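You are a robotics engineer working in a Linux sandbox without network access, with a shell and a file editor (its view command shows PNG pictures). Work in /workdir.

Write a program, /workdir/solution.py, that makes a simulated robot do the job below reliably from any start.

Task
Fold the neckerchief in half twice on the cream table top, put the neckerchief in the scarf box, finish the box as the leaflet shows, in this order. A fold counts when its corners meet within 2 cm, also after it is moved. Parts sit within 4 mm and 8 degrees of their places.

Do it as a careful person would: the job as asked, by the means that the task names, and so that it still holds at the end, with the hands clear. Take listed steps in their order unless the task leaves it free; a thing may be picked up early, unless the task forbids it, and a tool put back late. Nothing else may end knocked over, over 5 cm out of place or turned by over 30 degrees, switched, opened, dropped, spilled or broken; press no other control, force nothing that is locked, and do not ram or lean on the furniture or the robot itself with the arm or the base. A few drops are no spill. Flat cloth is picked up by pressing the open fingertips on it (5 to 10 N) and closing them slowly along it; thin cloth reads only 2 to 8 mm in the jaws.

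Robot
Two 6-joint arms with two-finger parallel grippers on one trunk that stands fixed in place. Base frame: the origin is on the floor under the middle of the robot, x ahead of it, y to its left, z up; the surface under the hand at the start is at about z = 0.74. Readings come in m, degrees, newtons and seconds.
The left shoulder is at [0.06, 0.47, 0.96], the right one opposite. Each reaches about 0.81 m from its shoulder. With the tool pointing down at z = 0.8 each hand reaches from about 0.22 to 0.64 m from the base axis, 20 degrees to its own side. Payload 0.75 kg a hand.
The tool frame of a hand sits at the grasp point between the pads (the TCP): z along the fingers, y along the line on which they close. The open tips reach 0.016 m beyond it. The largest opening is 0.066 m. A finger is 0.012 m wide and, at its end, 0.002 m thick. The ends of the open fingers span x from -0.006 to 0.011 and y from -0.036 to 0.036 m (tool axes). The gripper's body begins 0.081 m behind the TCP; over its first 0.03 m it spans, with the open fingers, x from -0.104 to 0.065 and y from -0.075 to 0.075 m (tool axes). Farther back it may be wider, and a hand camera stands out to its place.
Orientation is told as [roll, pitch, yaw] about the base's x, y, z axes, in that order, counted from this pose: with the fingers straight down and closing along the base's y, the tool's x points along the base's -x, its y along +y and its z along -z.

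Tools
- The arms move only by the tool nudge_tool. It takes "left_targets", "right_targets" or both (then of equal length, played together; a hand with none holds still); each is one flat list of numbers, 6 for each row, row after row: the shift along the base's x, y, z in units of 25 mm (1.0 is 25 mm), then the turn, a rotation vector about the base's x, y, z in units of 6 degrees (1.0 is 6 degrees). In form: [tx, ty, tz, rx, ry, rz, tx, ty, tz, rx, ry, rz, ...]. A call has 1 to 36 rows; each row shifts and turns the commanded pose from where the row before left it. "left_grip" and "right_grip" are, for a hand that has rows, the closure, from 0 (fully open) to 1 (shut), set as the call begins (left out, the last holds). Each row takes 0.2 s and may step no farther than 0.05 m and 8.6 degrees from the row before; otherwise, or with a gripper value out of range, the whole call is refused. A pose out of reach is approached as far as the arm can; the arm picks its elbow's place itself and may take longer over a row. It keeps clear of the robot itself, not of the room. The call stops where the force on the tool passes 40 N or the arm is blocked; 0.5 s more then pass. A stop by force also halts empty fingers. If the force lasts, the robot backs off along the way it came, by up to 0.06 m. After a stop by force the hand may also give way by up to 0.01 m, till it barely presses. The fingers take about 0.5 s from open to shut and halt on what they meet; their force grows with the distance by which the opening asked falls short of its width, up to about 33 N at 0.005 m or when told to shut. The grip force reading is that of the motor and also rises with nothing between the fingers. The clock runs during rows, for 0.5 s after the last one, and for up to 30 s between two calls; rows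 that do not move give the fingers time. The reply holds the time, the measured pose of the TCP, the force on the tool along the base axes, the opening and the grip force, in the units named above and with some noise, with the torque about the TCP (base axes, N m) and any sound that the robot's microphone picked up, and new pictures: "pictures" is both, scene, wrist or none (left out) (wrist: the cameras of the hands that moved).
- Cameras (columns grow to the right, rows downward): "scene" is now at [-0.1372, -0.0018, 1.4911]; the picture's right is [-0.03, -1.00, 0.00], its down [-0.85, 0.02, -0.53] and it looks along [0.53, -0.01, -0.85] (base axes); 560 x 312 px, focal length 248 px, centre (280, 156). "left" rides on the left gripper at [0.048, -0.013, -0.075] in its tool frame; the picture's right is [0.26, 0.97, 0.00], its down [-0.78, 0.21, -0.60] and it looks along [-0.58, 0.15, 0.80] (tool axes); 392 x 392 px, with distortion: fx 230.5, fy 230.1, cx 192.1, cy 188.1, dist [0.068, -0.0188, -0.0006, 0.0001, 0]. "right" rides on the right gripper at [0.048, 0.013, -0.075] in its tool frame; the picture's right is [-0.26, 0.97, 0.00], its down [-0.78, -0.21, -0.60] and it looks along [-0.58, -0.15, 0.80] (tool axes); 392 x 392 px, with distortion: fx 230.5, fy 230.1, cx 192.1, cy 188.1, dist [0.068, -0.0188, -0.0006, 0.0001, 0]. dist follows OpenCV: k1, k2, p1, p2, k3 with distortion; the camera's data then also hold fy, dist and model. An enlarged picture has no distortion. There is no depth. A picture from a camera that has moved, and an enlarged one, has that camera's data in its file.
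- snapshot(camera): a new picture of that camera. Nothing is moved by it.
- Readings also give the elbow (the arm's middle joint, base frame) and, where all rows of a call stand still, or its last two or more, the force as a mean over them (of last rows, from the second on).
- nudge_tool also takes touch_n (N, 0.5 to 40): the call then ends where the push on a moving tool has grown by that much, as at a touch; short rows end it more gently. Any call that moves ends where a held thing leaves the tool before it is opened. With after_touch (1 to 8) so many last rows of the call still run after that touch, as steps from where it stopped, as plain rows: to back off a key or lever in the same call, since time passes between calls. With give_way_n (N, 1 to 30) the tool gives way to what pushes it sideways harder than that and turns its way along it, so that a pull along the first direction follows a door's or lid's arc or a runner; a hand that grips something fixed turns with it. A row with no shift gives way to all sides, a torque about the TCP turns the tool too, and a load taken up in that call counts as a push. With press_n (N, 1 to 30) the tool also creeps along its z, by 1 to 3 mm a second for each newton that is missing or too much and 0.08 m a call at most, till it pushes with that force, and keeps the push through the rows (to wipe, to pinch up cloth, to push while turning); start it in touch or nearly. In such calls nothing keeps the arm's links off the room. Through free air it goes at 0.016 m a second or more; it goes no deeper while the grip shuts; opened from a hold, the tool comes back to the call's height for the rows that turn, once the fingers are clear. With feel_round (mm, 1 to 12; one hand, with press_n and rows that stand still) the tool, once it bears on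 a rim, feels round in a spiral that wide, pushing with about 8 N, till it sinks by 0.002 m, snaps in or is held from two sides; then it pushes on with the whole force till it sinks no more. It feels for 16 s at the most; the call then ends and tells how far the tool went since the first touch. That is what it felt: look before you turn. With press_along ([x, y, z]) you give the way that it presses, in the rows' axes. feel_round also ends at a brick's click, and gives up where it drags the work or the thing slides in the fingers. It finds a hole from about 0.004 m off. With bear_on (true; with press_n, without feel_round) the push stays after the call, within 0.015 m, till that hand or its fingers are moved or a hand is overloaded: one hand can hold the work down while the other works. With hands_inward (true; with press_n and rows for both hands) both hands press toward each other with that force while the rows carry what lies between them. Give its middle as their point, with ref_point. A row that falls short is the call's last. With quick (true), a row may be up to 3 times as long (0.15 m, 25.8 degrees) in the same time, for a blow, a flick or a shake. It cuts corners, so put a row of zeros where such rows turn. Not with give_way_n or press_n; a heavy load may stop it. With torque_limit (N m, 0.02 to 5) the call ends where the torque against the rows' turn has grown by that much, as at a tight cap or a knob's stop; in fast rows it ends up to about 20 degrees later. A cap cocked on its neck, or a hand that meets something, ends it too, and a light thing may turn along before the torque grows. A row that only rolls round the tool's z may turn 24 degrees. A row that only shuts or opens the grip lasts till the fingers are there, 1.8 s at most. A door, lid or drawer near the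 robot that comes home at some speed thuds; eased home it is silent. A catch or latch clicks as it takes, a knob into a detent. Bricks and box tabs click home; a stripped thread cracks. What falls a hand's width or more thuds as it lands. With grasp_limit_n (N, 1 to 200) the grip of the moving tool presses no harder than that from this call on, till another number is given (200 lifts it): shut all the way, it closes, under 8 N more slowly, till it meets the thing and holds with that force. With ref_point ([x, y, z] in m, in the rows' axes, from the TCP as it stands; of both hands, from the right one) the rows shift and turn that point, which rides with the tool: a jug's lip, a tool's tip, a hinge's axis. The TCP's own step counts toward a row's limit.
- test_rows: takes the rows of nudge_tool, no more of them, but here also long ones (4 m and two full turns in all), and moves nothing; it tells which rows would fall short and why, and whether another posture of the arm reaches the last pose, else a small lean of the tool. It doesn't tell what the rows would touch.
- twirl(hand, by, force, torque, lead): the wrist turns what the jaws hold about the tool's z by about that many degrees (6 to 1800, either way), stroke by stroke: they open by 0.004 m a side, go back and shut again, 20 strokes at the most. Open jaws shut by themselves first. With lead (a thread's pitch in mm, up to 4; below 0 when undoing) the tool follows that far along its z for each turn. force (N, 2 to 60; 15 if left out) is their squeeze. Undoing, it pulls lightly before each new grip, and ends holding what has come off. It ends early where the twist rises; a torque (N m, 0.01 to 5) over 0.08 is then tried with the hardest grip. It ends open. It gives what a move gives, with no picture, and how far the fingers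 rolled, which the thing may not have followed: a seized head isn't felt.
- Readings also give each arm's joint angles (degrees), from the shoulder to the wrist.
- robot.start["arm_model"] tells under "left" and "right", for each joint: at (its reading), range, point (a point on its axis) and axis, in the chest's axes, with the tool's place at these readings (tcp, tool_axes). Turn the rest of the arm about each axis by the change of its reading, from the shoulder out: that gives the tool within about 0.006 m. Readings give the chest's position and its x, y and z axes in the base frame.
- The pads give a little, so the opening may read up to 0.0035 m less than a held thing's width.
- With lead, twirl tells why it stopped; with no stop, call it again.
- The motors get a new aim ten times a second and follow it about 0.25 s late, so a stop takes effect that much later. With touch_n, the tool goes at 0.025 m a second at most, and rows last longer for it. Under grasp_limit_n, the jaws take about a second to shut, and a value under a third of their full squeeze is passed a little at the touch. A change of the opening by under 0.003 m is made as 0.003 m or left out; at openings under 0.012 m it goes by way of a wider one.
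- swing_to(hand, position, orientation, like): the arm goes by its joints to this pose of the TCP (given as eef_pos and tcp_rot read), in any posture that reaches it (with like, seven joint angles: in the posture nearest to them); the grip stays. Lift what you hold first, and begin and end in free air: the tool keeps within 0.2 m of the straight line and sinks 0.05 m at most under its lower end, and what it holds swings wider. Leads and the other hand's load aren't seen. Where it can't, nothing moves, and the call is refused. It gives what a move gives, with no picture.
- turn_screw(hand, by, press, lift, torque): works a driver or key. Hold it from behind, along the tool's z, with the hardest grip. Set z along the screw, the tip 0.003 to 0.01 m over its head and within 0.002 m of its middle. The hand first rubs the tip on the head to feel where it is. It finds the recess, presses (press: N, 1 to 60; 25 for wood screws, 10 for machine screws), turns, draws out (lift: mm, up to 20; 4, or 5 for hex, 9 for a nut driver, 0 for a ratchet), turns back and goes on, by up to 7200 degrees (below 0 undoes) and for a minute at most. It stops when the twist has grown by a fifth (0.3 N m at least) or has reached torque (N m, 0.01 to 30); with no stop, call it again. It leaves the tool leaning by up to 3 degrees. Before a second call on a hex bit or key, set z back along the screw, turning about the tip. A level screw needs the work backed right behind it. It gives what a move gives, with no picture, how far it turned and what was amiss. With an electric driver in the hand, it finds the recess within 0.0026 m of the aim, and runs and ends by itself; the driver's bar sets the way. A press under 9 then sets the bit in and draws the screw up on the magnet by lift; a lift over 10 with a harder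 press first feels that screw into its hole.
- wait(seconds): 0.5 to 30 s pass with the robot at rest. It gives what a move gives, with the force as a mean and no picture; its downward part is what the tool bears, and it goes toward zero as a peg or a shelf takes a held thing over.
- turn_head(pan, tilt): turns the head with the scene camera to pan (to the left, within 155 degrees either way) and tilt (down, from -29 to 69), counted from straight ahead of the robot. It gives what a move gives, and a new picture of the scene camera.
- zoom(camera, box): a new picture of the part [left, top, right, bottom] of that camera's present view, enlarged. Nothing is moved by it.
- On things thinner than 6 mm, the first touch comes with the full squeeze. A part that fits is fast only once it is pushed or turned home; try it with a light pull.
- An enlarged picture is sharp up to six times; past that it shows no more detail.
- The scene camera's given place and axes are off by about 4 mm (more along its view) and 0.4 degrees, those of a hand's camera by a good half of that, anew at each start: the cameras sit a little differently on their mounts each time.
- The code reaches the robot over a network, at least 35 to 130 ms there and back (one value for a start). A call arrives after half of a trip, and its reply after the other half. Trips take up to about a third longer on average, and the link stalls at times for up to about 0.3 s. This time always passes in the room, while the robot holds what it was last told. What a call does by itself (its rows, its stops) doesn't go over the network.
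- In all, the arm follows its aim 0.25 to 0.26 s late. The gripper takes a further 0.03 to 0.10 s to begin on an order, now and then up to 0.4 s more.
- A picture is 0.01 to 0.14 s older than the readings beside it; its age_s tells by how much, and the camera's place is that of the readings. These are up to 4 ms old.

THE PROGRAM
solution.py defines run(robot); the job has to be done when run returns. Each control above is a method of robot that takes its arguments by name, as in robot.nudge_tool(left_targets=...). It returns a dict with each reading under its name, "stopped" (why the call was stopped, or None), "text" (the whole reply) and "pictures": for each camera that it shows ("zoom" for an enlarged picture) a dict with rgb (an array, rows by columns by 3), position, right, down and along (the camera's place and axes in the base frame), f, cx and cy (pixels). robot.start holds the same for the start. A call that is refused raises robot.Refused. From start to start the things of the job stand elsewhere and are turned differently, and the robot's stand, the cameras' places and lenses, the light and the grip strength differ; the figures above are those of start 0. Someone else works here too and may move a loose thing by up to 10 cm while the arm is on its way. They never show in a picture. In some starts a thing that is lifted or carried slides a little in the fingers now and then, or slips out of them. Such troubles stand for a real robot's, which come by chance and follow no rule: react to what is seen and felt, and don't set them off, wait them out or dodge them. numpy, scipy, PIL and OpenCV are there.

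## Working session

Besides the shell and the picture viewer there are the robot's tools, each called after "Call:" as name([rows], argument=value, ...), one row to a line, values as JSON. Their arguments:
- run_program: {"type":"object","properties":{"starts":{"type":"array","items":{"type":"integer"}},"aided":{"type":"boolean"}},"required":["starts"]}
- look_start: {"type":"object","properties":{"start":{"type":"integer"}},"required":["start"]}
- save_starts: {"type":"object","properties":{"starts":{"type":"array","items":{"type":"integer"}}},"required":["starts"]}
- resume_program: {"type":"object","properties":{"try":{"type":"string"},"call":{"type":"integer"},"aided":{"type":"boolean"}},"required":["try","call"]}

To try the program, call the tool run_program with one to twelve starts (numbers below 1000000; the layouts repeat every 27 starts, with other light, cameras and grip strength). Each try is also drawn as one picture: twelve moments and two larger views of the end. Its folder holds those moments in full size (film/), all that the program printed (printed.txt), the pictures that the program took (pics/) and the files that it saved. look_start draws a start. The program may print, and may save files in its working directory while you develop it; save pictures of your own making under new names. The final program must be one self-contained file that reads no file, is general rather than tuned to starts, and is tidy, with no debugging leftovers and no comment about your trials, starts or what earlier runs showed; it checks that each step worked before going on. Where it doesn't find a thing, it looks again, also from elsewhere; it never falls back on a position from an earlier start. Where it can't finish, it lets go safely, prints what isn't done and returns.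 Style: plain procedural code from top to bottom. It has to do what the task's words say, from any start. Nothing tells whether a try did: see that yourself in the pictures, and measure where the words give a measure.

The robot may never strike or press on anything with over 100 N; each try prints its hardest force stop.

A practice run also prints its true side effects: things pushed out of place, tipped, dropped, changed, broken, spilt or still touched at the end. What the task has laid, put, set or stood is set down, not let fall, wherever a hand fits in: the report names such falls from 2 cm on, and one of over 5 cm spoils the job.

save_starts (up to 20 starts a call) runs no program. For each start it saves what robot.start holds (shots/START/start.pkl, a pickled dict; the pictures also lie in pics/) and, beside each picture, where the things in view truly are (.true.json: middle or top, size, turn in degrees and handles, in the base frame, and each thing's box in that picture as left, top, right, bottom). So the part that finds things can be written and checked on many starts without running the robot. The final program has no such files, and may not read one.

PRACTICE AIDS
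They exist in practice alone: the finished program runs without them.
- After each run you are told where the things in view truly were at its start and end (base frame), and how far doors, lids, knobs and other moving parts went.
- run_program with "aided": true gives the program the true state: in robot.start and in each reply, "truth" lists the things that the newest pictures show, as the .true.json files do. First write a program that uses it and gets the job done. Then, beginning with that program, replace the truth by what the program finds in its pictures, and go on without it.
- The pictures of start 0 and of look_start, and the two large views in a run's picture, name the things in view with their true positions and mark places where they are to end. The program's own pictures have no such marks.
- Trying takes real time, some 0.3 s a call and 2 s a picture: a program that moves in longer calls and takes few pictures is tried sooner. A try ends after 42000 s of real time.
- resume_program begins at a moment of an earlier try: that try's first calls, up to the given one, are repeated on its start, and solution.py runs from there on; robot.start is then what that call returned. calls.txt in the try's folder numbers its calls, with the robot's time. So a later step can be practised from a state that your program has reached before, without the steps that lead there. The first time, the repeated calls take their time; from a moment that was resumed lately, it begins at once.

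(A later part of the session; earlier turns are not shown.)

```bash
cd /workdir; cat dev/p7_cloth.py dev/p7b_fold.py
```

```text
# ---------------------------------------------------------------- holding the cloth

CLOTH_SQUEEZE = 7
PINCH_SPAN = 0.045
CORNER_HOLD = np.array([0.031, 0.015])      # along the edge on which the jaws close, and in from it


def holds_cloth(*hands):
    return all(opening(hand) > 0.0012 for hand in hands)


def pinch_choice(hand, xy, way, wish=None):
    """(cost, yaw, lean) of the easiest pinch at xy that closes along `way`; the cost is infinite if there is none."""
    best = (np.inf, 0.0, 0.0)
    out, blocks = outward(hand, xy), np.vstack([[PLATE], carton_blocks("box"), carton_blocks("lid")])
    for yaw in (out + wrap(bearing(way) + side - out) for side in (90, -90)):
        ahead = 1 if abs(yaw - out) < 90 else -1
        for lean in np.array([0, 6, 12, -8, 18, 24, -16, 30, 36]) * ahead:
            T = tool_pose(above(xy, 0.0), yaw, lean)
            if clearance(gripper_points(T, PINCH_SPAN), blocks) > 0.008 and reaches(hand, T, shifted(T, UP * 0.08)):
                best = min(best, (abs(lean) / 15 + abs(yaw - (out if wish is None else wish)) / 90, yaw, lean))
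                break
    return best


def hover(spots, aside=0.0):
    """Brings the open hands over their spots (xy, yaw, lean), each from its own side, and has their cameras look."""
    goals = {hand: tool_pose(above(xy, 0.075), yaw, lean) for hand, (xy, yaw, lean) in spots.items()}
    if aside:
        swing({hand: shifted(T, [0, aside * SIDE[hand], 0.03]) for hand, T in goals.items()})
    swing(goals, grips={hand: JAWS for hand in spots}, rest=2, pictures="wrist")


def close_look(hand, plan, xy):
    """Where the hand's picture shows the bit of cloth that the plan has at xy; None if it is no longer there."""
    view = hand_view(hand)
    close = cloth_plan(view, xy - 0.12, xy + 0.12)
    points = xy + patch((-0.09, 0.09), (-0.09, 0.09))
    points = points[np.linalg.norm(points - xy, axis=1) < 0.09]
    shift = np.zeros(2)
    for blur in (0.005, 0.002):
        due = plan_at(plan, points, blur)[0]

        def misses(shift):
            ink, seen = plan_at(close, points + shift, blur)
            return (ink - seen * due) / max(np.linalg.norm(seen * due), 1e-3)
        shift = least_squares(lambda shift: np.r_[misses(shift), 10 * shift], shift, x_scale=1e-3, max_nfev=12).x
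    note("close look", hand, shift * 1000, "%.2f" % (misses(shift) ** 2).sum())
    dump("close_" + hand, (view, plan["view"], xy))
    return xy + shift if (misses(shift) ** 2).sum() < 0.6 and np.linalg.norm(shift) < 0.012 else None


def come_down(goals, span):
    """Lowers the hands to their goals in steps that never go back up, so that the joints' friction keeps its way."""
    for attempt in range(3):
        glide({hand: [shifted(T, UP * 0.04)] for hand, T in goals.items()}, step=0.02, grips=span if isinstance(span, dict) else dict.fromkeys(goals, span))
        for room in (0.029, 0.021, 0.015, 0.01, 0.006, 0.003):
            glide({hand: [shifted(T, UP * min(room, pose(hand)[2, 3] - T[2, 3] - 0.0015))] for hand, T in goals.items()}, step=0.015)
        note("down", [(pose(hand) - T)[:3, 3] * 1000 for hand, T in goals.items()])
        if all(abs((pose(hand) - T)[:2, 3] @ T[:2, 1]) < 0.002 for hand, T in goals.items()):
            break


def press_on(spots, high=0.0, span=PINCH_SPAN, force=7):
    """Presses the open fingertips evenly on the cloth at each spot (xy, yaw, lean)."""
    come_down({hand: tool_pose(above(xy, 0.002 + high), yaw, lean) for hand, (xy, yaw, lean) in spots.items()}, span)
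    still(spots, 8, press_n=force, press_along=[0, 0, -1])
    level = {hand: np.r_[0, 0, 0, np.cross(UP, pose(hand)[:3, 1]) * pose(hand)[2, 1]] for hand in spots}
    nudge({hand: [row] + [np.zeros(6)] * 3 for hand, row in level.items()}, press_n=force, press_along=[0, 0, -1])
    note("pressed", [(tips(hand) - above(spots[hand][0], 0)) * 1000 for hand in spots])
    peek("pressed", spots)


def gather(hands, force=7):
    """Shuts the pressing fingers slowly."""
    still(hands, 10, {hand: 0 for hand in hands}, press_n=force, press_along=[0, 0, -1], grasp_limit_n=CLOTH_SQUEEZE)
    stuck = [hand for hand in hands if opening(hand) > 0.0055]
    if stuck:
        note("stuck", [opening(hand) for hand in hands])
        still(stuck, 5, dict.fromkeys(stuck, 0), press_n=force, grasp_limit_n=CLOTH_SQUEEZE + 2)
    note("pinched", [(hand, opening(hand)) for hand in hands])
    peek("pinched", hands)


def pinch(spots, high=0.0, span=PINCH_SPAN, force=7):
    """Pinches the cloth at each spot (xy, yaw, lean) and lifts a little; tells whether the hands have it."""
    press_on(spots, high, span, force)
    gather(list(spots), force)
    lift(spots, 0.04)
    note("lifted", [opening(hand) for hand in spots])
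    return holds_cloth(*spots) and all(opening(hand) < 0.007 for hand in spots)


def leaning_poses(hand, points):
    """Tool poses for (x, y, height, yaw) of the fingertips, leaning outward as far as the reach asks for."""
    leans = [0]
    for *xy, height, yaw in points:
        out = outward(hand, xy)             # the motors' aim lies above and beyond the sagging hand
        poses = ((lean, tool_pose(above(xy, height), yaw, lean, out)) for lean in range(max(leans[-1] - 8, 0), 110, 4))
        leans.append(next((lean for lean, T in poses if reaches(hand, T, shifted(T, np.r_[0.012 * heading(out), 0.025]), margin=5)), None))
        if leans[-1] is None:
            raise Trouble(f"the {hand} arm cannot carry the cloth to {np.round([*xy, height], 2)}")
    leans, steps = np.array(leans[1:]), np.arange(len(points))
    leans = (leans - 6 * abs(steps[:, None] - steps)).max(1)
    leans = np.convolve(np.pad(leans, 1, "edge"), [0.25, 0.5, 0.25], "valid")
    return [tool_pose(above(xy, height), yaw, lean, outward(hand, xy)) for (*xy, height, yaw), lean in zip(points, leans)]


def haul(paths, brisk=False, **options):
    """Takes the fingertips through (x, y, height, yaw); tells whether the cloth is still in them."""
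    points = {hand: [np.r_[tips(hand) - UP * W["table"], yaw_of(hand)]] for hand in paths}
    for goals in zip(*paths.values()):
        count = int(max(max(dist(points[hand][-1][:3], goal[:3]) / 0.03, abs(points[hand][-1][3] - goal[3]) / 6)
                        for hand, goal in zip(paths, goals))) + 1
        for hand, goal in zip(paths, goals):
            points[hand] += list(np.linspace(points[hand][-1], goal, count + 1)[1:])
    for hand, way in points.items():        # the wrist does not roll all the way round
        for point in way[1:]:
            point[3] = np.clip(point[3], outward(hand, point) - 160, outward(hand, point) + 160)
    poses = {hand: leaning_poses(hand, way[1:]) for hand, way in points.items()}
    if brisk:
        glide({hand: way[::-3][::-1] for hand, way in poses.items()}, 0.125, quick=True, **options)
    else:
        glide(poses, 0.046, **options)
    note("haul", [((tips(hand) - above(way[-1], way[-1][2])) * 1000).round() for hand, way in points.items()], [opening(hand) for hand in paths])
    return holds_cloth(*paths) and all(dist(tips(hand), above(way[-1], way[-1][2])) < 0.05 for hand, way in points.items())


def haul_both(path, half, yaws, **options):
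    """Takes both hands, `half` to either side of the cloth's middle line, through (x, height)."""
    return haul({hand: [(x, cloth_middle() + SIDE[hand] * half, height, yaws[hand]) for x, height in path] for hand in HANDS},
                **options)


def let_go(*hands):
    """Opens the hands and draws them back from the cloth."""
    still(hands, 3, dict.fromkeys(hands, 0.035))
    glide({hand: [shifted(pose(hand), -0.07 * pose(hand)[:3, 2])] for hand in hands}, step=0.015)


def put_down():
    """Lays what the hands still hold of the cloth on the middle of the table, and parks them."""
    holding = [hand for hand in HANDS if holds_cloth(hand) and opening(hand) < 0.015 and tips(hand)[2] > W["table"] + 0.05]
    for hand in HANDS:
        if hand not in holding and tips(hand)[2] < W["table"] + 0.06:
            still([hand], 3, {hand: max(opening(hand), 0.035)})
    park(*(hand for hand in HANDS if hand not in holding))
    if holding:
        half = min(dist(tips("left"), tips("right")) / 2, 0.15) if len(holding) == 2 else 0.05
        try:
            haul({hand: [(x, cloth_middle() + SIDE[hand] * half, height, np.clip(yaw_of(hand), -135, 135))
                         for x, height in ((0.36, np.clip(tips(hand)[2] - W["table"], 0.15, 0.3)), (0.46, 0.04))] for hand in holding})
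        finally:
            let_go(*holding)
            park(*holding)


# ---------------------------------------------------------------- spreading the cloth

def corner_grip(hand, plan, sheet):
    """The pinch (xy, yaw, lean) at a flat corner, along whichever edge suits the hand better, and the sheet along that edge."""
    choices = []
    for way in (sheet, flipped(sheet)):
        cost, yaw, lean = pinch_choice(hand, on_sheet(way, CORNER_HOLD), way[1])
        choices.append((cost + 4 * (print_misses(plan, way, patch((0.006, 0.065), (0.006, 0.03)), 0.002) ** 2).sum(), yaw, lean, way))
    cost, yaw, lean, way = min(choices, key=lambda choice: choice[0])
    return (on_sheet(way, CORNER_HOLD), yaw, lean) if cost < np.inf else None, way


def edge_grips(hand, plan, way):
    """Pinches (xy, yaw, lean) that the hand can make on the cloth's edge, farthest in this way first."""
    spots = [(xy, *pinch_choice(hand, xy, along)) for xy, along in edge_spots(plan, way)]
    return [(xy, yaw, lean) for xy, cost, yaw, lean in spots if cost < 2.8]


def take_tip(hand, way):
    """Pinches the corner that trails the hanging cloth in this way. Gives where it lay, or None."""
    for attempt in range(3):
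        park(hand)
        plan = see_cloth()
        outline = plan["low"] + cloth_outline(plan)[0] * plan["cell"]
        last = (outline @ way).max()
        corners = [sheet for sheet, _ in find_corners(plan, 0.42) if sheet[0] @ way > last - 0.04]
        spot, sheet = corner_grip(hand, plan, corners[0]) if corners and attempt == 0 else (None, None)
        if spot is not None:
            hover({hand: spot})
            xy = close_look(hand, plan, spot[0])
            spot = spot if xy is None else (xy, *spot[1:])
        else:
            spots = [spot for spot in edge_grips(hand, plan, way) if spot[0] @ way > last - 0.08]
            if not spots:
                return None
            spot = spots[attempt // 2 % len(spots)]
            hover({hand: spot})
        dump("tip", (plan["view"], corners, spot))
        note("tip", hand, len(corners), spot)
        if pinch({hand: spot}):
            return spot[0]
    return None


def hang_by_two_corners(attempt):
    """From any heap: gets a corner into each hand, two that are neighbours. Gives the hands' yaws, or None.

    Hung from a point of its edge, the cloth ends in a corner; hung from that point and that corner, in the next one.
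    """
    y = cloth_middle()
    spots = edge_grips("left", see_cloth(), heading(125))
    if not spots:
        return None
    hover({"left": spots[attempt % len(spots)]})
    if not pinch({"left": spots[attempt % len(spots)]}, 0.005):
        return None
    end = np.array([0.54, y + 0.21] if attempt % 2 else [0.62, y + 0.25])
    if not haul({"left": [(*tips("left")[:2], 0.3, yaw_of("left")), (0.27, -0.06, 0.55, -66)]}, rest=4):
        return None
    if not haul({"left": [(0.3, -0.035, 0.53, -60), (*end, 0.08, -25)]}, rest=1):
        return None
    way = unit([0.27, -0.06] - end)
    tip = take_tip("right", way)
    if tip is None:
        return None
    mark("PC")
    half = 0.47 * (dist(end, tip) + 0.02)
    yaws = {"left": -45, "right": yaw_of("right") + 90 - bearing(-way)}
    if not haul_both([(0.42, 0.2), (0.25 + ahead(), 0.42)], half, yaws, rest=4) or not haul_both([(0.29 + ahead(), 0.35), (0.58, 0.08)], half, yaws):
        return None
    haul({"left": [(*tips("left")[:2], 0.04, yaws["left"])]})
    let_go("left")
    tip = take_tip("left", heading(180))
    if tip is None or not holds_cloth("right"):
        return None
    return {"left": yaw_of("left") + 90 - bearing(tips("left") - tips("right")), "right": yaws["right"]}


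def pull_taut(most):
    """Takes the hands apart up to this distance, but gives way as soon as the cloth holds them back. Gives half the distance."""
    def apart(step):
        nudge({hand: [[0, SIDE[hand] * step / 2, 0, 0, 0, 0], np.zeros(6)] for hand in HANDS})
        return tips("left")[1] - tips("right")[1]
    widths = [apart(0.012)]
    while widths[-1] < most - 0.008 and len(widths) < 9:
        widths.append(apart(0.012))
        if widths[-1] - widths[-2] < 0.006:
            widths.append(apart(-0.026))
            break
    note("taut", np.array(widths) * 1000)
    return widths[-1] / 2


SPREAD_LAY = [(0.26, 0.372), (0.5, 0.33), (0.71, 0.26), (0.87, 0.17), (0.96, 0.08)]     # share of the way and height


def lay_flat(half, yaws, toward):
    """Lets the cloth hang from two points of one edge and lays it out briskly, toward the robot or away from it.

    The cloth has to trail on the side on which it leaves the fingers, or the held hem ends rolled over.
    """
    near = 0.265 + ahead()
    far = min(shoulder("left")[0] + np.sqrt(0.7 ** 2 - (shoulder("left")[1] + abs(cloth_middle()) - half) ** 2), near + 0.39)
    start, end = (far, near) if toward else (near - 0.02, far)
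    if haul_both([(start, 0.42), (start, 0.398)], half, yaws, rest=6):
        oc("hang1")
        mark("hang1")
        path = [(start + share * (end - start), height) for share, height in SPREAD_LAY] + [(end, 0.018 if toward else 0.035)]
        if haul_both(path, half, yaws, brisk=True, rest=2):
            let_go(*HANDS)


# ---------------------------------------------------------------- folding

MIDDLE_HOLD = np.array([CLOTH / 2, 0.014])
MIDDLE_PATCHES = [patch((CLOTH / 2 - half, CLOTH / 2 + half), (0.006, depth)) for half, depth in ((0.06, 0.15), (0.09, 0.18), (0.045, 0.21))]


def ahead():
    """How much farther off than usual the table begins."""
    return max(W["near"] - 0.222, 0.0)


def edge_middle(plan, edge):
    """The sheet at the middle of an edge, set along it by the dots and by the stripe's length from the corners."""
    sheet, stripe = edge[3, 0], 0.0172
    middle = on_sheet(sheet, (CLOTH / 2, stripe))
    fits = [fit_print(plan, sheet, uv) for uv in MIDDLE_PATCHES]
    shifts = [0.0] + [(on_sheet(fit, (CLOTH / 2, stripe)) - middle) @ sheet[1] for fit, miss in fits if miss < 0.15]
    for first, way in ((0, 1), (6, -1)):
        if all((i, 0) in edge for i in range(first, 3, way)):
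            points = [on_sheet(edge[i, 0], (NODES[i] - way * (NODES[0] - stripe) * (i == first), stripe)) for i in range(first, 3 + way, way)]
            shifts.append(way * (CLOTH / 2 - stripe - sum(map(dist, points, points[1:]))))
    note("middle", np.array(shifts) * 1000)
    return np.vstack([sheet[0] + np.median(shifts) * sheet[1], sheet[1:]])


def pinch_pair(plan, spots):
    """Both hands pinch their spots (xy, yaw, lean), after a close look."""
    hover(spots)
    seen = {hand: close_look(hand, plan, spot[0]) for hand, spot in spots.items()}
    return all(xy is not None for xy in seen.values()) and pinch({hand: (seen[hand], *spots[hand][1:]) for hand in spots})


def middle_spots(plan, edges):
    """Pinches (xy, yaw, lean) for both hands at the middles of two opposite edges; None if there are none."""
    choices = []
    for pair in zip(edges, edges[2:] + edges[:2]):
        if all((3, 0) in edge for edge in pair) and pair[0][3, 0][2] @ heading(-90) > 0.6:
            sheets = {hand: edge_middle(plan, edge) for hand, edge in zip(HANDS, pair)}
            spots, total = {}, 0
            for hand, sheet in sheets.items():
                xy = on_sheet(sheet, MIDDLE_HOLD)
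                cost, yaw, lean = pinch_choice(hand, xy, sheet[1], bearing(sheet[2]))
                spots[hand], total = (xy, yaw, lean), total + cost
            choices.append((total, spots))
    cost, spots = min(choices, key=lambda choice: choice[0], default=(np.inf, None))
    return spots if cost < 4 else None


def bar_poses(grips, x, y, height, line, rolls, toes=(0, 0)):
    """The hands' poses at the ends of a fold that runs from the right hand to the left one in the direction `line`.

    grips: each hand's distance from the fold's middle and its yaw from `line`.
    rolls: the hands' turns about the fold; toes: their leans toward its middle.
    """
    poses = {}
    for hand, roll, toe in zip(HANDS, np.broadcast_to(rolls, 2), toes):
        half, yaw = grips[hand]
        point = above(np.array([x, y]) + SIDE[hand] * half * heading(line), height)
        R = turn(np.append(-np.radians(roll) * heading(line), 0)) @ tool_pose(point, line + yaw, -SIDE[hand] * toe, line)[:3, :3]
        poses[hand] = frame(point - TIP * R[:, 2], R)
    return poses


def fold_pose(xy, height, line, roll, toe):
    """The right hand's pose on a fold that it holds alone."""
    return bar_poses(dict.fromkeys(HANDS, (0.0, 180)), *xy, height, line, roll, (0, toe))["right"]


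def carry_bar(grips, path, step=0.03, **options):
    """Takes the fold through (x, y, height, line, rolls, toes); tells whether it has got there and is still held."""
    poses = [bar_poses(grips, *point) for point in path]
    glide({hand: [both[hand] for both in poses] for hand in HANDS}, step, **options)
    note("bar", [((pose(hand) - poses[-1][hand])[:3, 3] * 1000).round() for hand in HANDS], [opening(hand) for hand in HANDS])
    return holds_cloth(*HANDS) and all(gap(pose(hand), poses[-1][hand])[0] < 0.04 for hand in HANDS)


def lay_bar(grips, path, tag):
    """Lets the cloth hang still at the path's first point, then lays it down briskly, so that its hems do not tuck under."""
    if not carry_bar(grips, path[:1], rest=8):
        return False
    oc("hang" + tag)
    mark("hang" + tag)
    return carry_bar(grips, path[1:], 0.125, quick=True, rest=1)


def leave_fold(*hands):
    still(hands, 3, dict.fromkeys(hands, 0.02))
    glide({hand: [shifted(pose(hand), -0.03 * pose(hand)[:3, 2]), shifted(pose(hand), -0.05 * pose(hand)[:3, 2] + 0.04 * UP)]
           for hand in hands}, step=0.012)


FIRST_LAY = [(0.59, 0.185, 95), (0.51, 0.165, 100), (0.435, 0.13, 95), (0.393, 0.09, 78), (0.373, 0.055, 60), (0.361, 0.03, 46),
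             (0.355, 0.016, 36)]


def first_fold(plan, spots):
    """Lifts the cloth by the middles of two edges, so that it hangs double, and lays it down toward the robot."""
    if not pinch_pair(plan, spots):
        return False
    left, right = (spots[hand][0] for hand in HANDS)
    middle, line = (left + right) / 2, wrap(bearing(left - right) - 90) + 90
    grips = {hand: (0.182, 180 * round((yaw - line) / 180)) for hand, (_, yaw, _) in spots.items()}
    out, y = ahead(), W["fold line"]
    lay = [(x + out, y, height, 90, roll, (-5, -5)) for x, height, roll in FIRST_LAY]
    if not carry_bar(grips, [(*middle, 0.12, line, 0), (*middle, 0.24, line, 10), (0.48 + out, y, 0.25, 90, 24), (0.55 + out, y, 0.24, 90, 70), lay[0]]):
        return False
    if not lay_bar(grips, lay, "A"):
        return False
    carry_bar(grips, [(0.32 + out, y, 0.014, 90, 18), (0.262 + out, y, 0.014, 90, 0)], 0.015)
    meet("laidA")
    leave_fold(*HANDS)
    return True


def cloth_ends(plan, start, way):
    """How far the cloth goes on from a point in this way."""
    filled = cloth_outline(plan)[1].astype(np.float32)
    steps = np.arange(0, 0.25, 0.001)
    inside = map_coordinates(filled, ((start + steps[:, None] * unit(way) - plan["low"]) / plan["cell"]).T, order=1)
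    return float(steps[np.argmax(np.r_[inside[:-1], 0] < 0.5)])


def edge_step(plan, xy, way):
    """How far from xy, in this way, the upper layer ends (told by its stripe), the lowest one, and the fingers begin."""
    steps = np.arange(-0.035, 0.03, 0.0005)
    points = xy + steps[:, None, None] * way + np.linspace(-0.03, 0.03, 61)[:, None] * [-way[1], way[0]]
    ink, red, dark = (map_coordinates(plan[part].astype(np.float32), np.moveaxis((points - plan["low"]) / plan["cell"], -1, 0), order=1)
                      for part in ("ink", "red", "dark"))
    white = np.clip(ink[:, 18:-18].mean(1) - 0.3, 0, 1) * (abs(steps + 0.0172) < 0.009)
    last = steps[red[:, 18:-18].mean(1) > 0.5].max(initial=steps[0])
    dark = cv2.connectedComponents((dark > 0.3).astype(np.uint8))[1]
    dark = (dark > 0) & np.isin(dark, dark[-20:])
    fingers = [steps[side.any(1)].min(initial=steps[-1]) for side in np.array_split(dark, 2, 1)]
    return float(white @ steps / max(white.sum(), 1e-6)) + 0.0172, float(last), float(np.mean(fingers))


def pinch_step(plan, xy, out):
    """The right hand pinches both layers at their open edge. On two free layers it would take only the upper one.

    So the leaning tips stand on the strip by which the lower layer juts out, and its ridge lifts the upper one into the pads.
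    """
    yaw, aim = bearing(out), 0.009
    lean = next((lean for lean in (30, 34, 38) if reaches("right", tool_pose(above(xy + out * 0.02, 0.0), yaw, lean))), 42)
    hover({"right": (xy, yaw, lean)})
    xy = close_look("right", plan, xy)
    for _ in range(4 * (xy is not None)):
        press_on({"right": (xy + out * aim, yaw, lean)}, 0.005)
        view = hand_view("right")
        top, low, fingers = edge_step(cloth_plan(view, xy - 0.06, xy + 0.06, cell=0.001), xy, out)
        miss = fingers - min((top + low) / 2 - 0.001, top + 0.003)
        dump("step", (view, xy, out))
        note("step", np.array([top, low, fingers, miss]) * 1000)
        if low - top < 0.003:
            break
        if abs(miss) < 0.0018:
            gather(["right"])
            return holds_cloth("right")
        aim -= np.clip(miss, -0.008, 0.008)
    return False


# Way still to go, height, rolls and toes.
SECOND_LAY = [(0.235, 0.195, 78, (12, 15)), (0.155, 0.17, 82, (12, 15)), (0.08, 0.13, 78, (14, 15)), (0.038, 0.09, (56, 70), (14, 15)),
              (0.018, 0.055, (34, 62), (12, 13)), (0.006, 0.03, (16, 56), (10, 11)), (0.0, 0.018, (6, 50), (10, 10))]


def second_lay(y):
    """The way of a fold that runs away from the robot at y: it is turned aslant, where both hands can roll back, and laid."""
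    *end, line = (np.interp(y, (-0.075, -0.045, 0.047), values)
                  for values in ((0.39, 0.387, 0.355), (-0.08, -0.045, 0.025), (123, 130, 137)))
    return [(*(end + way * heading(line - 90)), height, line, rolls, toes) for way, height, rolls, toes in SECOND_LAY]


def second_fold(plan, rim, spine, out):
    """Lifts the doubled cloth by the middles of its open edge and of its fold, and lays it down again."""
    if not pinch_step(plan, rim, out):
        return False
    yaw, aside = bearing(out), 41 + 250 * rim[1]
    glide({"right": [fold_pose(tips("right")[:2], 0.016, yaw + 180, aside, 8)]}, step=0.01, rest=1)
    xy = spine + out * 0.011
    lean = next((lean for lean in (0, 4) if reaches("left", tool_pose(above(xy, 0.0), yaw, lean))), 8)
    hover({"left": (xy, yaw, lean)}, 0.1)
    seen = close_look("left", plan, xy)
    press_on({"left": (xy if seen is None else seen, yaw, lean)}, 0.002)
    length = dist(tips("left")[:2], tips("right")[:2])
    gather(["left"])
    note("length", length)
    mark("heldB")
    if not holds_cloth(*HANDS):
        return False
    grips = dict.fromkeys(HANDS, (length / 2, 180))
    middle, lay = (tips("left") + tips("right"))[:2] / 2, second_lay(W["fold line"])
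    if not carry_bar(grips, [(*middle, 0.06, yaw + 180, (0, aside), (lean, 8)), (*(middle + [0.005, 0.01]), 0.13, 180, (-5, aside + 10), (4, 8)),
                             (*(middle + [0.02, 0.025]), 0.22, 170, (0, aside + 20), (5, 10)),
                             (*lay[1][:2], 0.23, lay[0][3] + 5, (40, 68), (10, 15)), (*lay[0][:2], 0.22, *lay[0][3:]), lay[0]]):
        return False
    if not lay_bar(grips, lay, "B"):
        return False
    meet("laidB")
    mark("laidB")
    leave_fold(*HANDS)
    return True


def scoop(edge, way, behind):
    """The right hand slides one finger under the fold at `edge` and shuts, while the left one holds the cloth down behind it.

    way: the direction from the fold into the cloth.
    """
    span, slide = OPT.get("span", 0.035), OPT.get("slide", 0.028)
    cost, yaw, lean = pinch_choice("left", behind, heading(way), way - 90)
    if cost == np.inf:
        raise Trouble("the left hand cannot hold the folded neckerchief down")
    holding = tool_pose(above(behind, 0.005), yaw, lean)
    scooping = fold_pose(edge, 0.0, way + 90, 48, 12)
    lower = min(apply(scooping, [[0, side * (span / 2 + 0.002), TIP] for side in (-1, 1)]), key=lambda point: point[2])
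    scooping = shifted(scooping, above(edge - 0.011 * heading(way), 0.003) - lower)
    swing({"left": shifted(holding, UP * 0.07), "right": fold_pose(edge, 0.09, way + 90, 5, 22)}, grips={"left": 0.04, "right": span})
    glide({"right": [fold_pose(edge, 0.08, way + 90, 48, 24), shifted(scooping, UP * 0.055)]})     # round the straight wrist
    come_down({"left": holding, "right": scooping}, {"left": 0.04, "right": span})
    still(["left"], 6, press_n=3, press_along=[0, 0, -1], bear_on=True)
    still(["right"], 6, press_n=3, press_along=[0, 0, -1])
    peek("scoop", ["right"])
    before = tips("right")  # DEV
    nudge({"right": [np.r_[heading(way) * slide / 14, 0, 0, 0, 0]] * 14 + [np.zeros(6)] * 2}, press_n=4, press_along=[0, 0, -1])
    note("slid", (tips("right") - before) * 1000, (before - above(edge, 0)) * 1000)
    peek("slid", ["right"])
    still(["right"], 10, {"right": 0}, press_n=5, press_along=[0, 0, -1], grasp_limit_n=8)
    note("scooped", opening("right"))
    peek("scooped", ["right"])
    park("left")
    lift(["right"], 0.02)
    note("raised", opening("right"))
    return holds_cloth("right")


# In the box's frame: x, y, height, the way of the fold and the hand's roll.
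BOX_WAY = [(0.075, 0.2, 0.06, 135, 45), (0.085, 0.11, 0.075, 135, 45), (0.085, 0.0, 0.07, 135, 45), (0.02, -0.06, 0.06, 115, 35),
           (-0.055, -0.085, 0.045, 100, 15), (-0.106, -0.096, 0.022, 90, 0)]


def draw_into_box():
    """The right hand, which still holds a corner of the square, draws it over the box's wall and round into the compartment.

    The square trails straight behind its corner; the last stretch, across the box, turns it in line with the walls.
    """
    box = flat_frame(W["box"])
    path = [shifted(pose("right"), UP * 0.025)]
    for *xy, height, turned, roll in BOX_WAY:
        xy, turned = apply(box, [*xy, 0])[:2], W["box"][2] + turned
        roll = min(roll, (xy[0] - 0.268) / 0.0014)     # keeps the gripper's body off the robot's own
        path.append(fold_pose(xy, height, turned, roll, 10))
    for part in (path[:2], path[2:]):
        glide({"right": part}, step=0.015)
        if not holds_cloth("right") or gap(pose("right"), part[-1])[0] > 0.03:
            return False
    still(["right"], 3, {"right": 0.02})
    lift(["right"], 0.08)
    return True
```

```bash
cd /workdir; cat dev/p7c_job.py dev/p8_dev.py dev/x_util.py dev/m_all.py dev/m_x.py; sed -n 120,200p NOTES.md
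```

```text
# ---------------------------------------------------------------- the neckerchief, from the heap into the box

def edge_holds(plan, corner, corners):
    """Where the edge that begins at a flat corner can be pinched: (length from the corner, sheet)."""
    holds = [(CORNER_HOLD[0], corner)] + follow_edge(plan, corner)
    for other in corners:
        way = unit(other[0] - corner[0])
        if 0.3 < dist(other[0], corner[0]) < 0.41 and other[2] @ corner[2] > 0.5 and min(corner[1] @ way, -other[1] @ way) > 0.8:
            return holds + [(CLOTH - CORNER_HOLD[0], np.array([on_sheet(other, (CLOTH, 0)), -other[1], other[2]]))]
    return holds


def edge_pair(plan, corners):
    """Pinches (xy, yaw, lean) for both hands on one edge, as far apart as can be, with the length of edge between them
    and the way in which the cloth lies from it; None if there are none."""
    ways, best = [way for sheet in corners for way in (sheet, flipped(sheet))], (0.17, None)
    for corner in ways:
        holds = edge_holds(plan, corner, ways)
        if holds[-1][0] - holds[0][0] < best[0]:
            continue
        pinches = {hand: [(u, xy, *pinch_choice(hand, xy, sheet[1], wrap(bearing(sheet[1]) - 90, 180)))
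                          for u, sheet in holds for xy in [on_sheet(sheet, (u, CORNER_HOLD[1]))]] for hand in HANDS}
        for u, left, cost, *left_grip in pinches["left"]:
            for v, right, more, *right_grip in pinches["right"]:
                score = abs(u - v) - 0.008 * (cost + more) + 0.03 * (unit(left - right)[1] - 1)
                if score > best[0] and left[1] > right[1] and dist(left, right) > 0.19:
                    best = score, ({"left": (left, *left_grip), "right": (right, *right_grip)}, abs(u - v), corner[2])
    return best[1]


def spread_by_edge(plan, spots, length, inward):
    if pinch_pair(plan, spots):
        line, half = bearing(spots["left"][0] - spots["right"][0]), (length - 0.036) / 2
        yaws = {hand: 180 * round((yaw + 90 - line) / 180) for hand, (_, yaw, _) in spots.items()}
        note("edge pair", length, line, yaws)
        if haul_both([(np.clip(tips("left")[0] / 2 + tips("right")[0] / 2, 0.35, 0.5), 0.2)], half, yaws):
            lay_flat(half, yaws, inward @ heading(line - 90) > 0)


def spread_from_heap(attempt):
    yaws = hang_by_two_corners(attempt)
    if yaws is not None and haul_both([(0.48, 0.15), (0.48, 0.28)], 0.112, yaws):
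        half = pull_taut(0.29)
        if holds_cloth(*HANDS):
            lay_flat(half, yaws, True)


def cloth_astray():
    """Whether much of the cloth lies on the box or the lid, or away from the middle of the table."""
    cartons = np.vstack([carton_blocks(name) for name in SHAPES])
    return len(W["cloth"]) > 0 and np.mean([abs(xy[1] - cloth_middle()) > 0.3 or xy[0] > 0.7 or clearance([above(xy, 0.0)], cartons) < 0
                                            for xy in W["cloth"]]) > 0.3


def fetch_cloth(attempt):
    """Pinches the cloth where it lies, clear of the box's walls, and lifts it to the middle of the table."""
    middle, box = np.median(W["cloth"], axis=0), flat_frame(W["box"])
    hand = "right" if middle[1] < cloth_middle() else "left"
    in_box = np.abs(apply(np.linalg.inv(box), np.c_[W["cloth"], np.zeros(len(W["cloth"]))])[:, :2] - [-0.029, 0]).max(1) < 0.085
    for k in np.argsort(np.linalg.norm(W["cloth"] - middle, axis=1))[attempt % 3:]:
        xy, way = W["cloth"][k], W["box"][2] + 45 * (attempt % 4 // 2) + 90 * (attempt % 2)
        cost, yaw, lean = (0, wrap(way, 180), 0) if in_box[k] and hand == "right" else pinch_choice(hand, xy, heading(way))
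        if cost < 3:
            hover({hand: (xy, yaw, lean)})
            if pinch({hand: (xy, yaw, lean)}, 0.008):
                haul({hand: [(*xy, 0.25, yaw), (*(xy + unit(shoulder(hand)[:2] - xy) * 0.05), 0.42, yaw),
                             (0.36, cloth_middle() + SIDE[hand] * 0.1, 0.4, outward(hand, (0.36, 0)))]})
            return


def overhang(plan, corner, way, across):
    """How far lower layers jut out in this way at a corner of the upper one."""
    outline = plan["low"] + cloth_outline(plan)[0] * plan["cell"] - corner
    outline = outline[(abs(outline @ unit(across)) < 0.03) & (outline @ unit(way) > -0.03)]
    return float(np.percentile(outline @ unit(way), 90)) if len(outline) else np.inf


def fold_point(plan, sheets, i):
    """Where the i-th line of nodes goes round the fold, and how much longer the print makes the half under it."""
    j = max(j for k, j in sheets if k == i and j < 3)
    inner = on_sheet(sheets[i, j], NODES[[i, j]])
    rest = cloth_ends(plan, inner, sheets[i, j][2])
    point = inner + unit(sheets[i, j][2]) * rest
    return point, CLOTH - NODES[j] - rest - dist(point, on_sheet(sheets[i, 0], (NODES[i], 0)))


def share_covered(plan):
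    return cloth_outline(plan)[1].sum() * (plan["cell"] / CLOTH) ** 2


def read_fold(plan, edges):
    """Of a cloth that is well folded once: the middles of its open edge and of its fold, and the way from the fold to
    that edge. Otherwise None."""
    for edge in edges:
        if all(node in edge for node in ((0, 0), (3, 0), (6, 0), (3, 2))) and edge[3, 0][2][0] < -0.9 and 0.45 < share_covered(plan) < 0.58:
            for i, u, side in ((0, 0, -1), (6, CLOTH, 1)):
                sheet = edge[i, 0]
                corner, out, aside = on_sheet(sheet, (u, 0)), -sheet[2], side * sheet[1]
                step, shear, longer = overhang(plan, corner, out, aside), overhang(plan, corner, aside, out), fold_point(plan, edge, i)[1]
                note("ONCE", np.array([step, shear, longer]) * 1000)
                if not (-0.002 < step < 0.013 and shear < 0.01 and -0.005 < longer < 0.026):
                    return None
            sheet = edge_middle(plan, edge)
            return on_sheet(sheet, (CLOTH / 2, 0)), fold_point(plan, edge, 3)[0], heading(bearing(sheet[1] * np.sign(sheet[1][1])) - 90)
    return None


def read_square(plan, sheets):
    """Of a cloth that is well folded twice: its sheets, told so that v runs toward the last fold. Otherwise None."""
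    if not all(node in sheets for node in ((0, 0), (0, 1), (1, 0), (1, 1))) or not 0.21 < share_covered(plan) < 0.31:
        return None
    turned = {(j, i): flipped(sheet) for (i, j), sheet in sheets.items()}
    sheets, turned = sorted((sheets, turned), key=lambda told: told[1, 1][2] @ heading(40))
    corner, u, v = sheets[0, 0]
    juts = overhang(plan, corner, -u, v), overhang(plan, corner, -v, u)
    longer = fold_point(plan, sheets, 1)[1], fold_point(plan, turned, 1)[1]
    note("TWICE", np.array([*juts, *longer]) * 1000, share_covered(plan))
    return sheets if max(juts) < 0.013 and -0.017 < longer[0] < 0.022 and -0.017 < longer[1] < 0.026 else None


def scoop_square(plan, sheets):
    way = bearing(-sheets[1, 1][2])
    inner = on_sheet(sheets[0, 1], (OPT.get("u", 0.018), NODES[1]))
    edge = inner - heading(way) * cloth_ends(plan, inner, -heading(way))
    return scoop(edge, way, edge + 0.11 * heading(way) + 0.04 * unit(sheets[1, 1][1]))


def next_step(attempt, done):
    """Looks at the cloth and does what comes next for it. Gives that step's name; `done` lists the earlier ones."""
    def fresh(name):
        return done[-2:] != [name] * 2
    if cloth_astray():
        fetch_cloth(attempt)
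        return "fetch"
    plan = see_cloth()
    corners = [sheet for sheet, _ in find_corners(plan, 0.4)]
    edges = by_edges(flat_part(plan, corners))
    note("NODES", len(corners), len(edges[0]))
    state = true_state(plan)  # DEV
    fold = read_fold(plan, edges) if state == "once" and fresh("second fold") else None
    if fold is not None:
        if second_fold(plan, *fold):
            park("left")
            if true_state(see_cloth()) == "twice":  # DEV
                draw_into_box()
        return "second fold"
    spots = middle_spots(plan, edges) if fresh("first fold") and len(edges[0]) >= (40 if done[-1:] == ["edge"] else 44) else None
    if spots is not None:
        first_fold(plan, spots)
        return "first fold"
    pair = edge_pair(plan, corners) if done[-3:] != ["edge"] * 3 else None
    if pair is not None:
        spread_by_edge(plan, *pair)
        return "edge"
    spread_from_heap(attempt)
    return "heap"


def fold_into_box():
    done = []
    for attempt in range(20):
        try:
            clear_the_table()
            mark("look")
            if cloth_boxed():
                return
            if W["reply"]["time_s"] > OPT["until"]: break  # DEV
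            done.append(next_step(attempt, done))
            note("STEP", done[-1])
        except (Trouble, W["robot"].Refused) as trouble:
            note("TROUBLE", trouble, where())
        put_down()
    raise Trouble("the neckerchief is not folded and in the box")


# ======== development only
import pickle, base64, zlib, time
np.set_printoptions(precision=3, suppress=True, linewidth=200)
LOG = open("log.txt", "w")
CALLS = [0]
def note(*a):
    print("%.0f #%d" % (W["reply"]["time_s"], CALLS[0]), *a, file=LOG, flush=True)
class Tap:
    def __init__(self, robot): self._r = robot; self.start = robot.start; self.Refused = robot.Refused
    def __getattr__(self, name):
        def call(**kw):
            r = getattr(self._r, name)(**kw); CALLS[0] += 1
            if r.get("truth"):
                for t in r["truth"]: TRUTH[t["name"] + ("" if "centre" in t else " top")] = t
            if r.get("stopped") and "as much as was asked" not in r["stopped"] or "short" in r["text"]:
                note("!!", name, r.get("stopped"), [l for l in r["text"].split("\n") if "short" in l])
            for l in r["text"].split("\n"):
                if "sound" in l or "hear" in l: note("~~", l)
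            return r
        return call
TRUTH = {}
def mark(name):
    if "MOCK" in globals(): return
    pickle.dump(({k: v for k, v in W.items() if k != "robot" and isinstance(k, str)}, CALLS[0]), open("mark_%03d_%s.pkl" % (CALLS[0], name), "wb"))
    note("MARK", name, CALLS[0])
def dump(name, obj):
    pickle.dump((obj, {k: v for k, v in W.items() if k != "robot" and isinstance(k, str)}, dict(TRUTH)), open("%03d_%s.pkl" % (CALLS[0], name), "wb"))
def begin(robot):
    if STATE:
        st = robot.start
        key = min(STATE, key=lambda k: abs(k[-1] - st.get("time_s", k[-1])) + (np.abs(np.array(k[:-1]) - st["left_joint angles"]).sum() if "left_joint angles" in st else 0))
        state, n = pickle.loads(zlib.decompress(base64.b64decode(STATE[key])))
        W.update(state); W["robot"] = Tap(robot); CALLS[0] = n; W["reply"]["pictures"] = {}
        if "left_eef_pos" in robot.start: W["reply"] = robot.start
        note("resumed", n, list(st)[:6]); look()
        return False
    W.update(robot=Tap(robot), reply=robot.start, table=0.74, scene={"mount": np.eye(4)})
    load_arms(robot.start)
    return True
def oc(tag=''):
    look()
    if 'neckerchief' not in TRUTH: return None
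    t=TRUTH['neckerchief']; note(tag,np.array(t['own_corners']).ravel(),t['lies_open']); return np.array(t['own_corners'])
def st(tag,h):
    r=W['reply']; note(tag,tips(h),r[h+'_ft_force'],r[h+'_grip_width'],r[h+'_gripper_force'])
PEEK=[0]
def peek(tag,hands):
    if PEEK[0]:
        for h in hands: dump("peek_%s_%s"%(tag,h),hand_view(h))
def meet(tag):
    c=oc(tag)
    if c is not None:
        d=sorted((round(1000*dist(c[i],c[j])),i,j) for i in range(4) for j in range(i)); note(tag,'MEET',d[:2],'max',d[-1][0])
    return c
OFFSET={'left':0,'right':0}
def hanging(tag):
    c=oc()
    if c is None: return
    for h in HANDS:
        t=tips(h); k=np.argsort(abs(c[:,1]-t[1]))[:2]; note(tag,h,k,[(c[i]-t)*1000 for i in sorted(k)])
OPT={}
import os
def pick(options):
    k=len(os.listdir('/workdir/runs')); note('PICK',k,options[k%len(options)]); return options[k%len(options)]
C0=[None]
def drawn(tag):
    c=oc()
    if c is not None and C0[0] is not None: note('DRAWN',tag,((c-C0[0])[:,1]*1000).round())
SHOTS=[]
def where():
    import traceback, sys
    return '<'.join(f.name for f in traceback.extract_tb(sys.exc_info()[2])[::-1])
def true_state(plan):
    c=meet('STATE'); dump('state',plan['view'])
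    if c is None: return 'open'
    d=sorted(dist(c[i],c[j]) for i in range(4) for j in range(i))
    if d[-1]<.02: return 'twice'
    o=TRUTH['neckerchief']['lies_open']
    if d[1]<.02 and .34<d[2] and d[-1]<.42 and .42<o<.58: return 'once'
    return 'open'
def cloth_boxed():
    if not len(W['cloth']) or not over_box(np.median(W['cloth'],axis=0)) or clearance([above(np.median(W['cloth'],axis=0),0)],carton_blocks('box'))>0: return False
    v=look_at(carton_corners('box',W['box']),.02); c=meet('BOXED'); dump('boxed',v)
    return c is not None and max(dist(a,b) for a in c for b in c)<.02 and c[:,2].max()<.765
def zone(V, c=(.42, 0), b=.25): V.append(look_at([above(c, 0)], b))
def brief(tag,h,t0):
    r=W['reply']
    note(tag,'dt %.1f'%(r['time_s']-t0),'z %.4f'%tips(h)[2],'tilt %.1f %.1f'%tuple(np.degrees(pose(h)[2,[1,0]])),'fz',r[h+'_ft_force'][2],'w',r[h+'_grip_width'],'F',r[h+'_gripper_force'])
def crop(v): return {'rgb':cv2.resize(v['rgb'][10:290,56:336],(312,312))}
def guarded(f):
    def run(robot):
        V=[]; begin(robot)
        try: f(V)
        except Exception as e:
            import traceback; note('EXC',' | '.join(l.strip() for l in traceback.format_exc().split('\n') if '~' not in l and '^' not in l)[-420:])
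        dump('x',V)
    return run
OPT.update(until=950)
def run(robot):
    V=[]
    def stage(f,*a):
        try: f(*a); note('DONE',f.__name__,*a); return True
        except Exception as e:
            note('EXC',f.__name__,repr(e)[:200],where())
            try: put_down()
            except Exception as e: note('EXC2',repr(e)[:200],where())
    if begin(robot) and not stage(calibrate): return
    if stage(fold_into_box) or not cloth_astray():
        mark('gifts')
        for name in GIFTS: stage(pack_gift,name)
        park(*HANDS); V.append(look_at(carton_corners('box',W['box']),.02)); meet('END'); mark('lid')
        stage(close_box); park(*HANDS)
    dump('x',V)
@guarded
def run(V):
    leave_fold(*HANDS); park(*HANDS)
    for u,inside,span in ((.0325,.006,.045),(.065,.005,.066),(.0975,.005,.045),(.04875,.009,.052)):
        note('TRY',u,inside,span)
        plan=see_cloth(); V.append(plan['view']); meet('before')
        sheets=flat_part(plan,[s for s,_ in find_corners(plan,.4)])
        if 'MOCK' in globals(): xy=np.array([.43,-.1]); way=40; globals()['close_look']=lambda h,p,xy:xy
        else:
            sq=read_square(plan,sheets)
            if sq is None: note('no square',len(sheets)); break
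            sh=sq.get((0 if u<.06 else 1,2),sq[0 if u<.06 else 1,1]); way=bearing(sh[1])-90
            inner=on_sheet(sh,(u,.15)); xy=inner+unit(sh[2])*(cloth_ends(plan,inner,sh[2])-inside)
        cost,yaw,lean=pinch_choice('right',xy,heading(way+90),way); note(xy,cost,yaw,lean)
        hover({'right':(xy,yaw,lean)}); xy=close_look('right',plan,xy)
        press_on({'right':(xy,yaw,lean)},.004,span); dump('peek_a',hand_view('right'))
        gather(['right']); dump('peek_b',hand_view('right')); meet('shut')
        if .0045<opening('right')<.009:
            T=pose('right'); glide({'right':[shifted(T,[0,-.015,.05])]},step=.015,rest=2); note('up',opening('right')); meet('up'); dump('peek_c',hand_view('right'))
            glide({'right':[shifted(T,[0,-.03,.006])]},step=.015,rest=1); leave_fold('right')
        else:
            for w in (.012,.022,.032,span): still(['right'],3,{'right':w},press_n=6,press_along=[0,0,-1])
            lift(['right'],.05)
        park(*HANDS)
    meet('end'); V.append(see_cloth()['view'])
```

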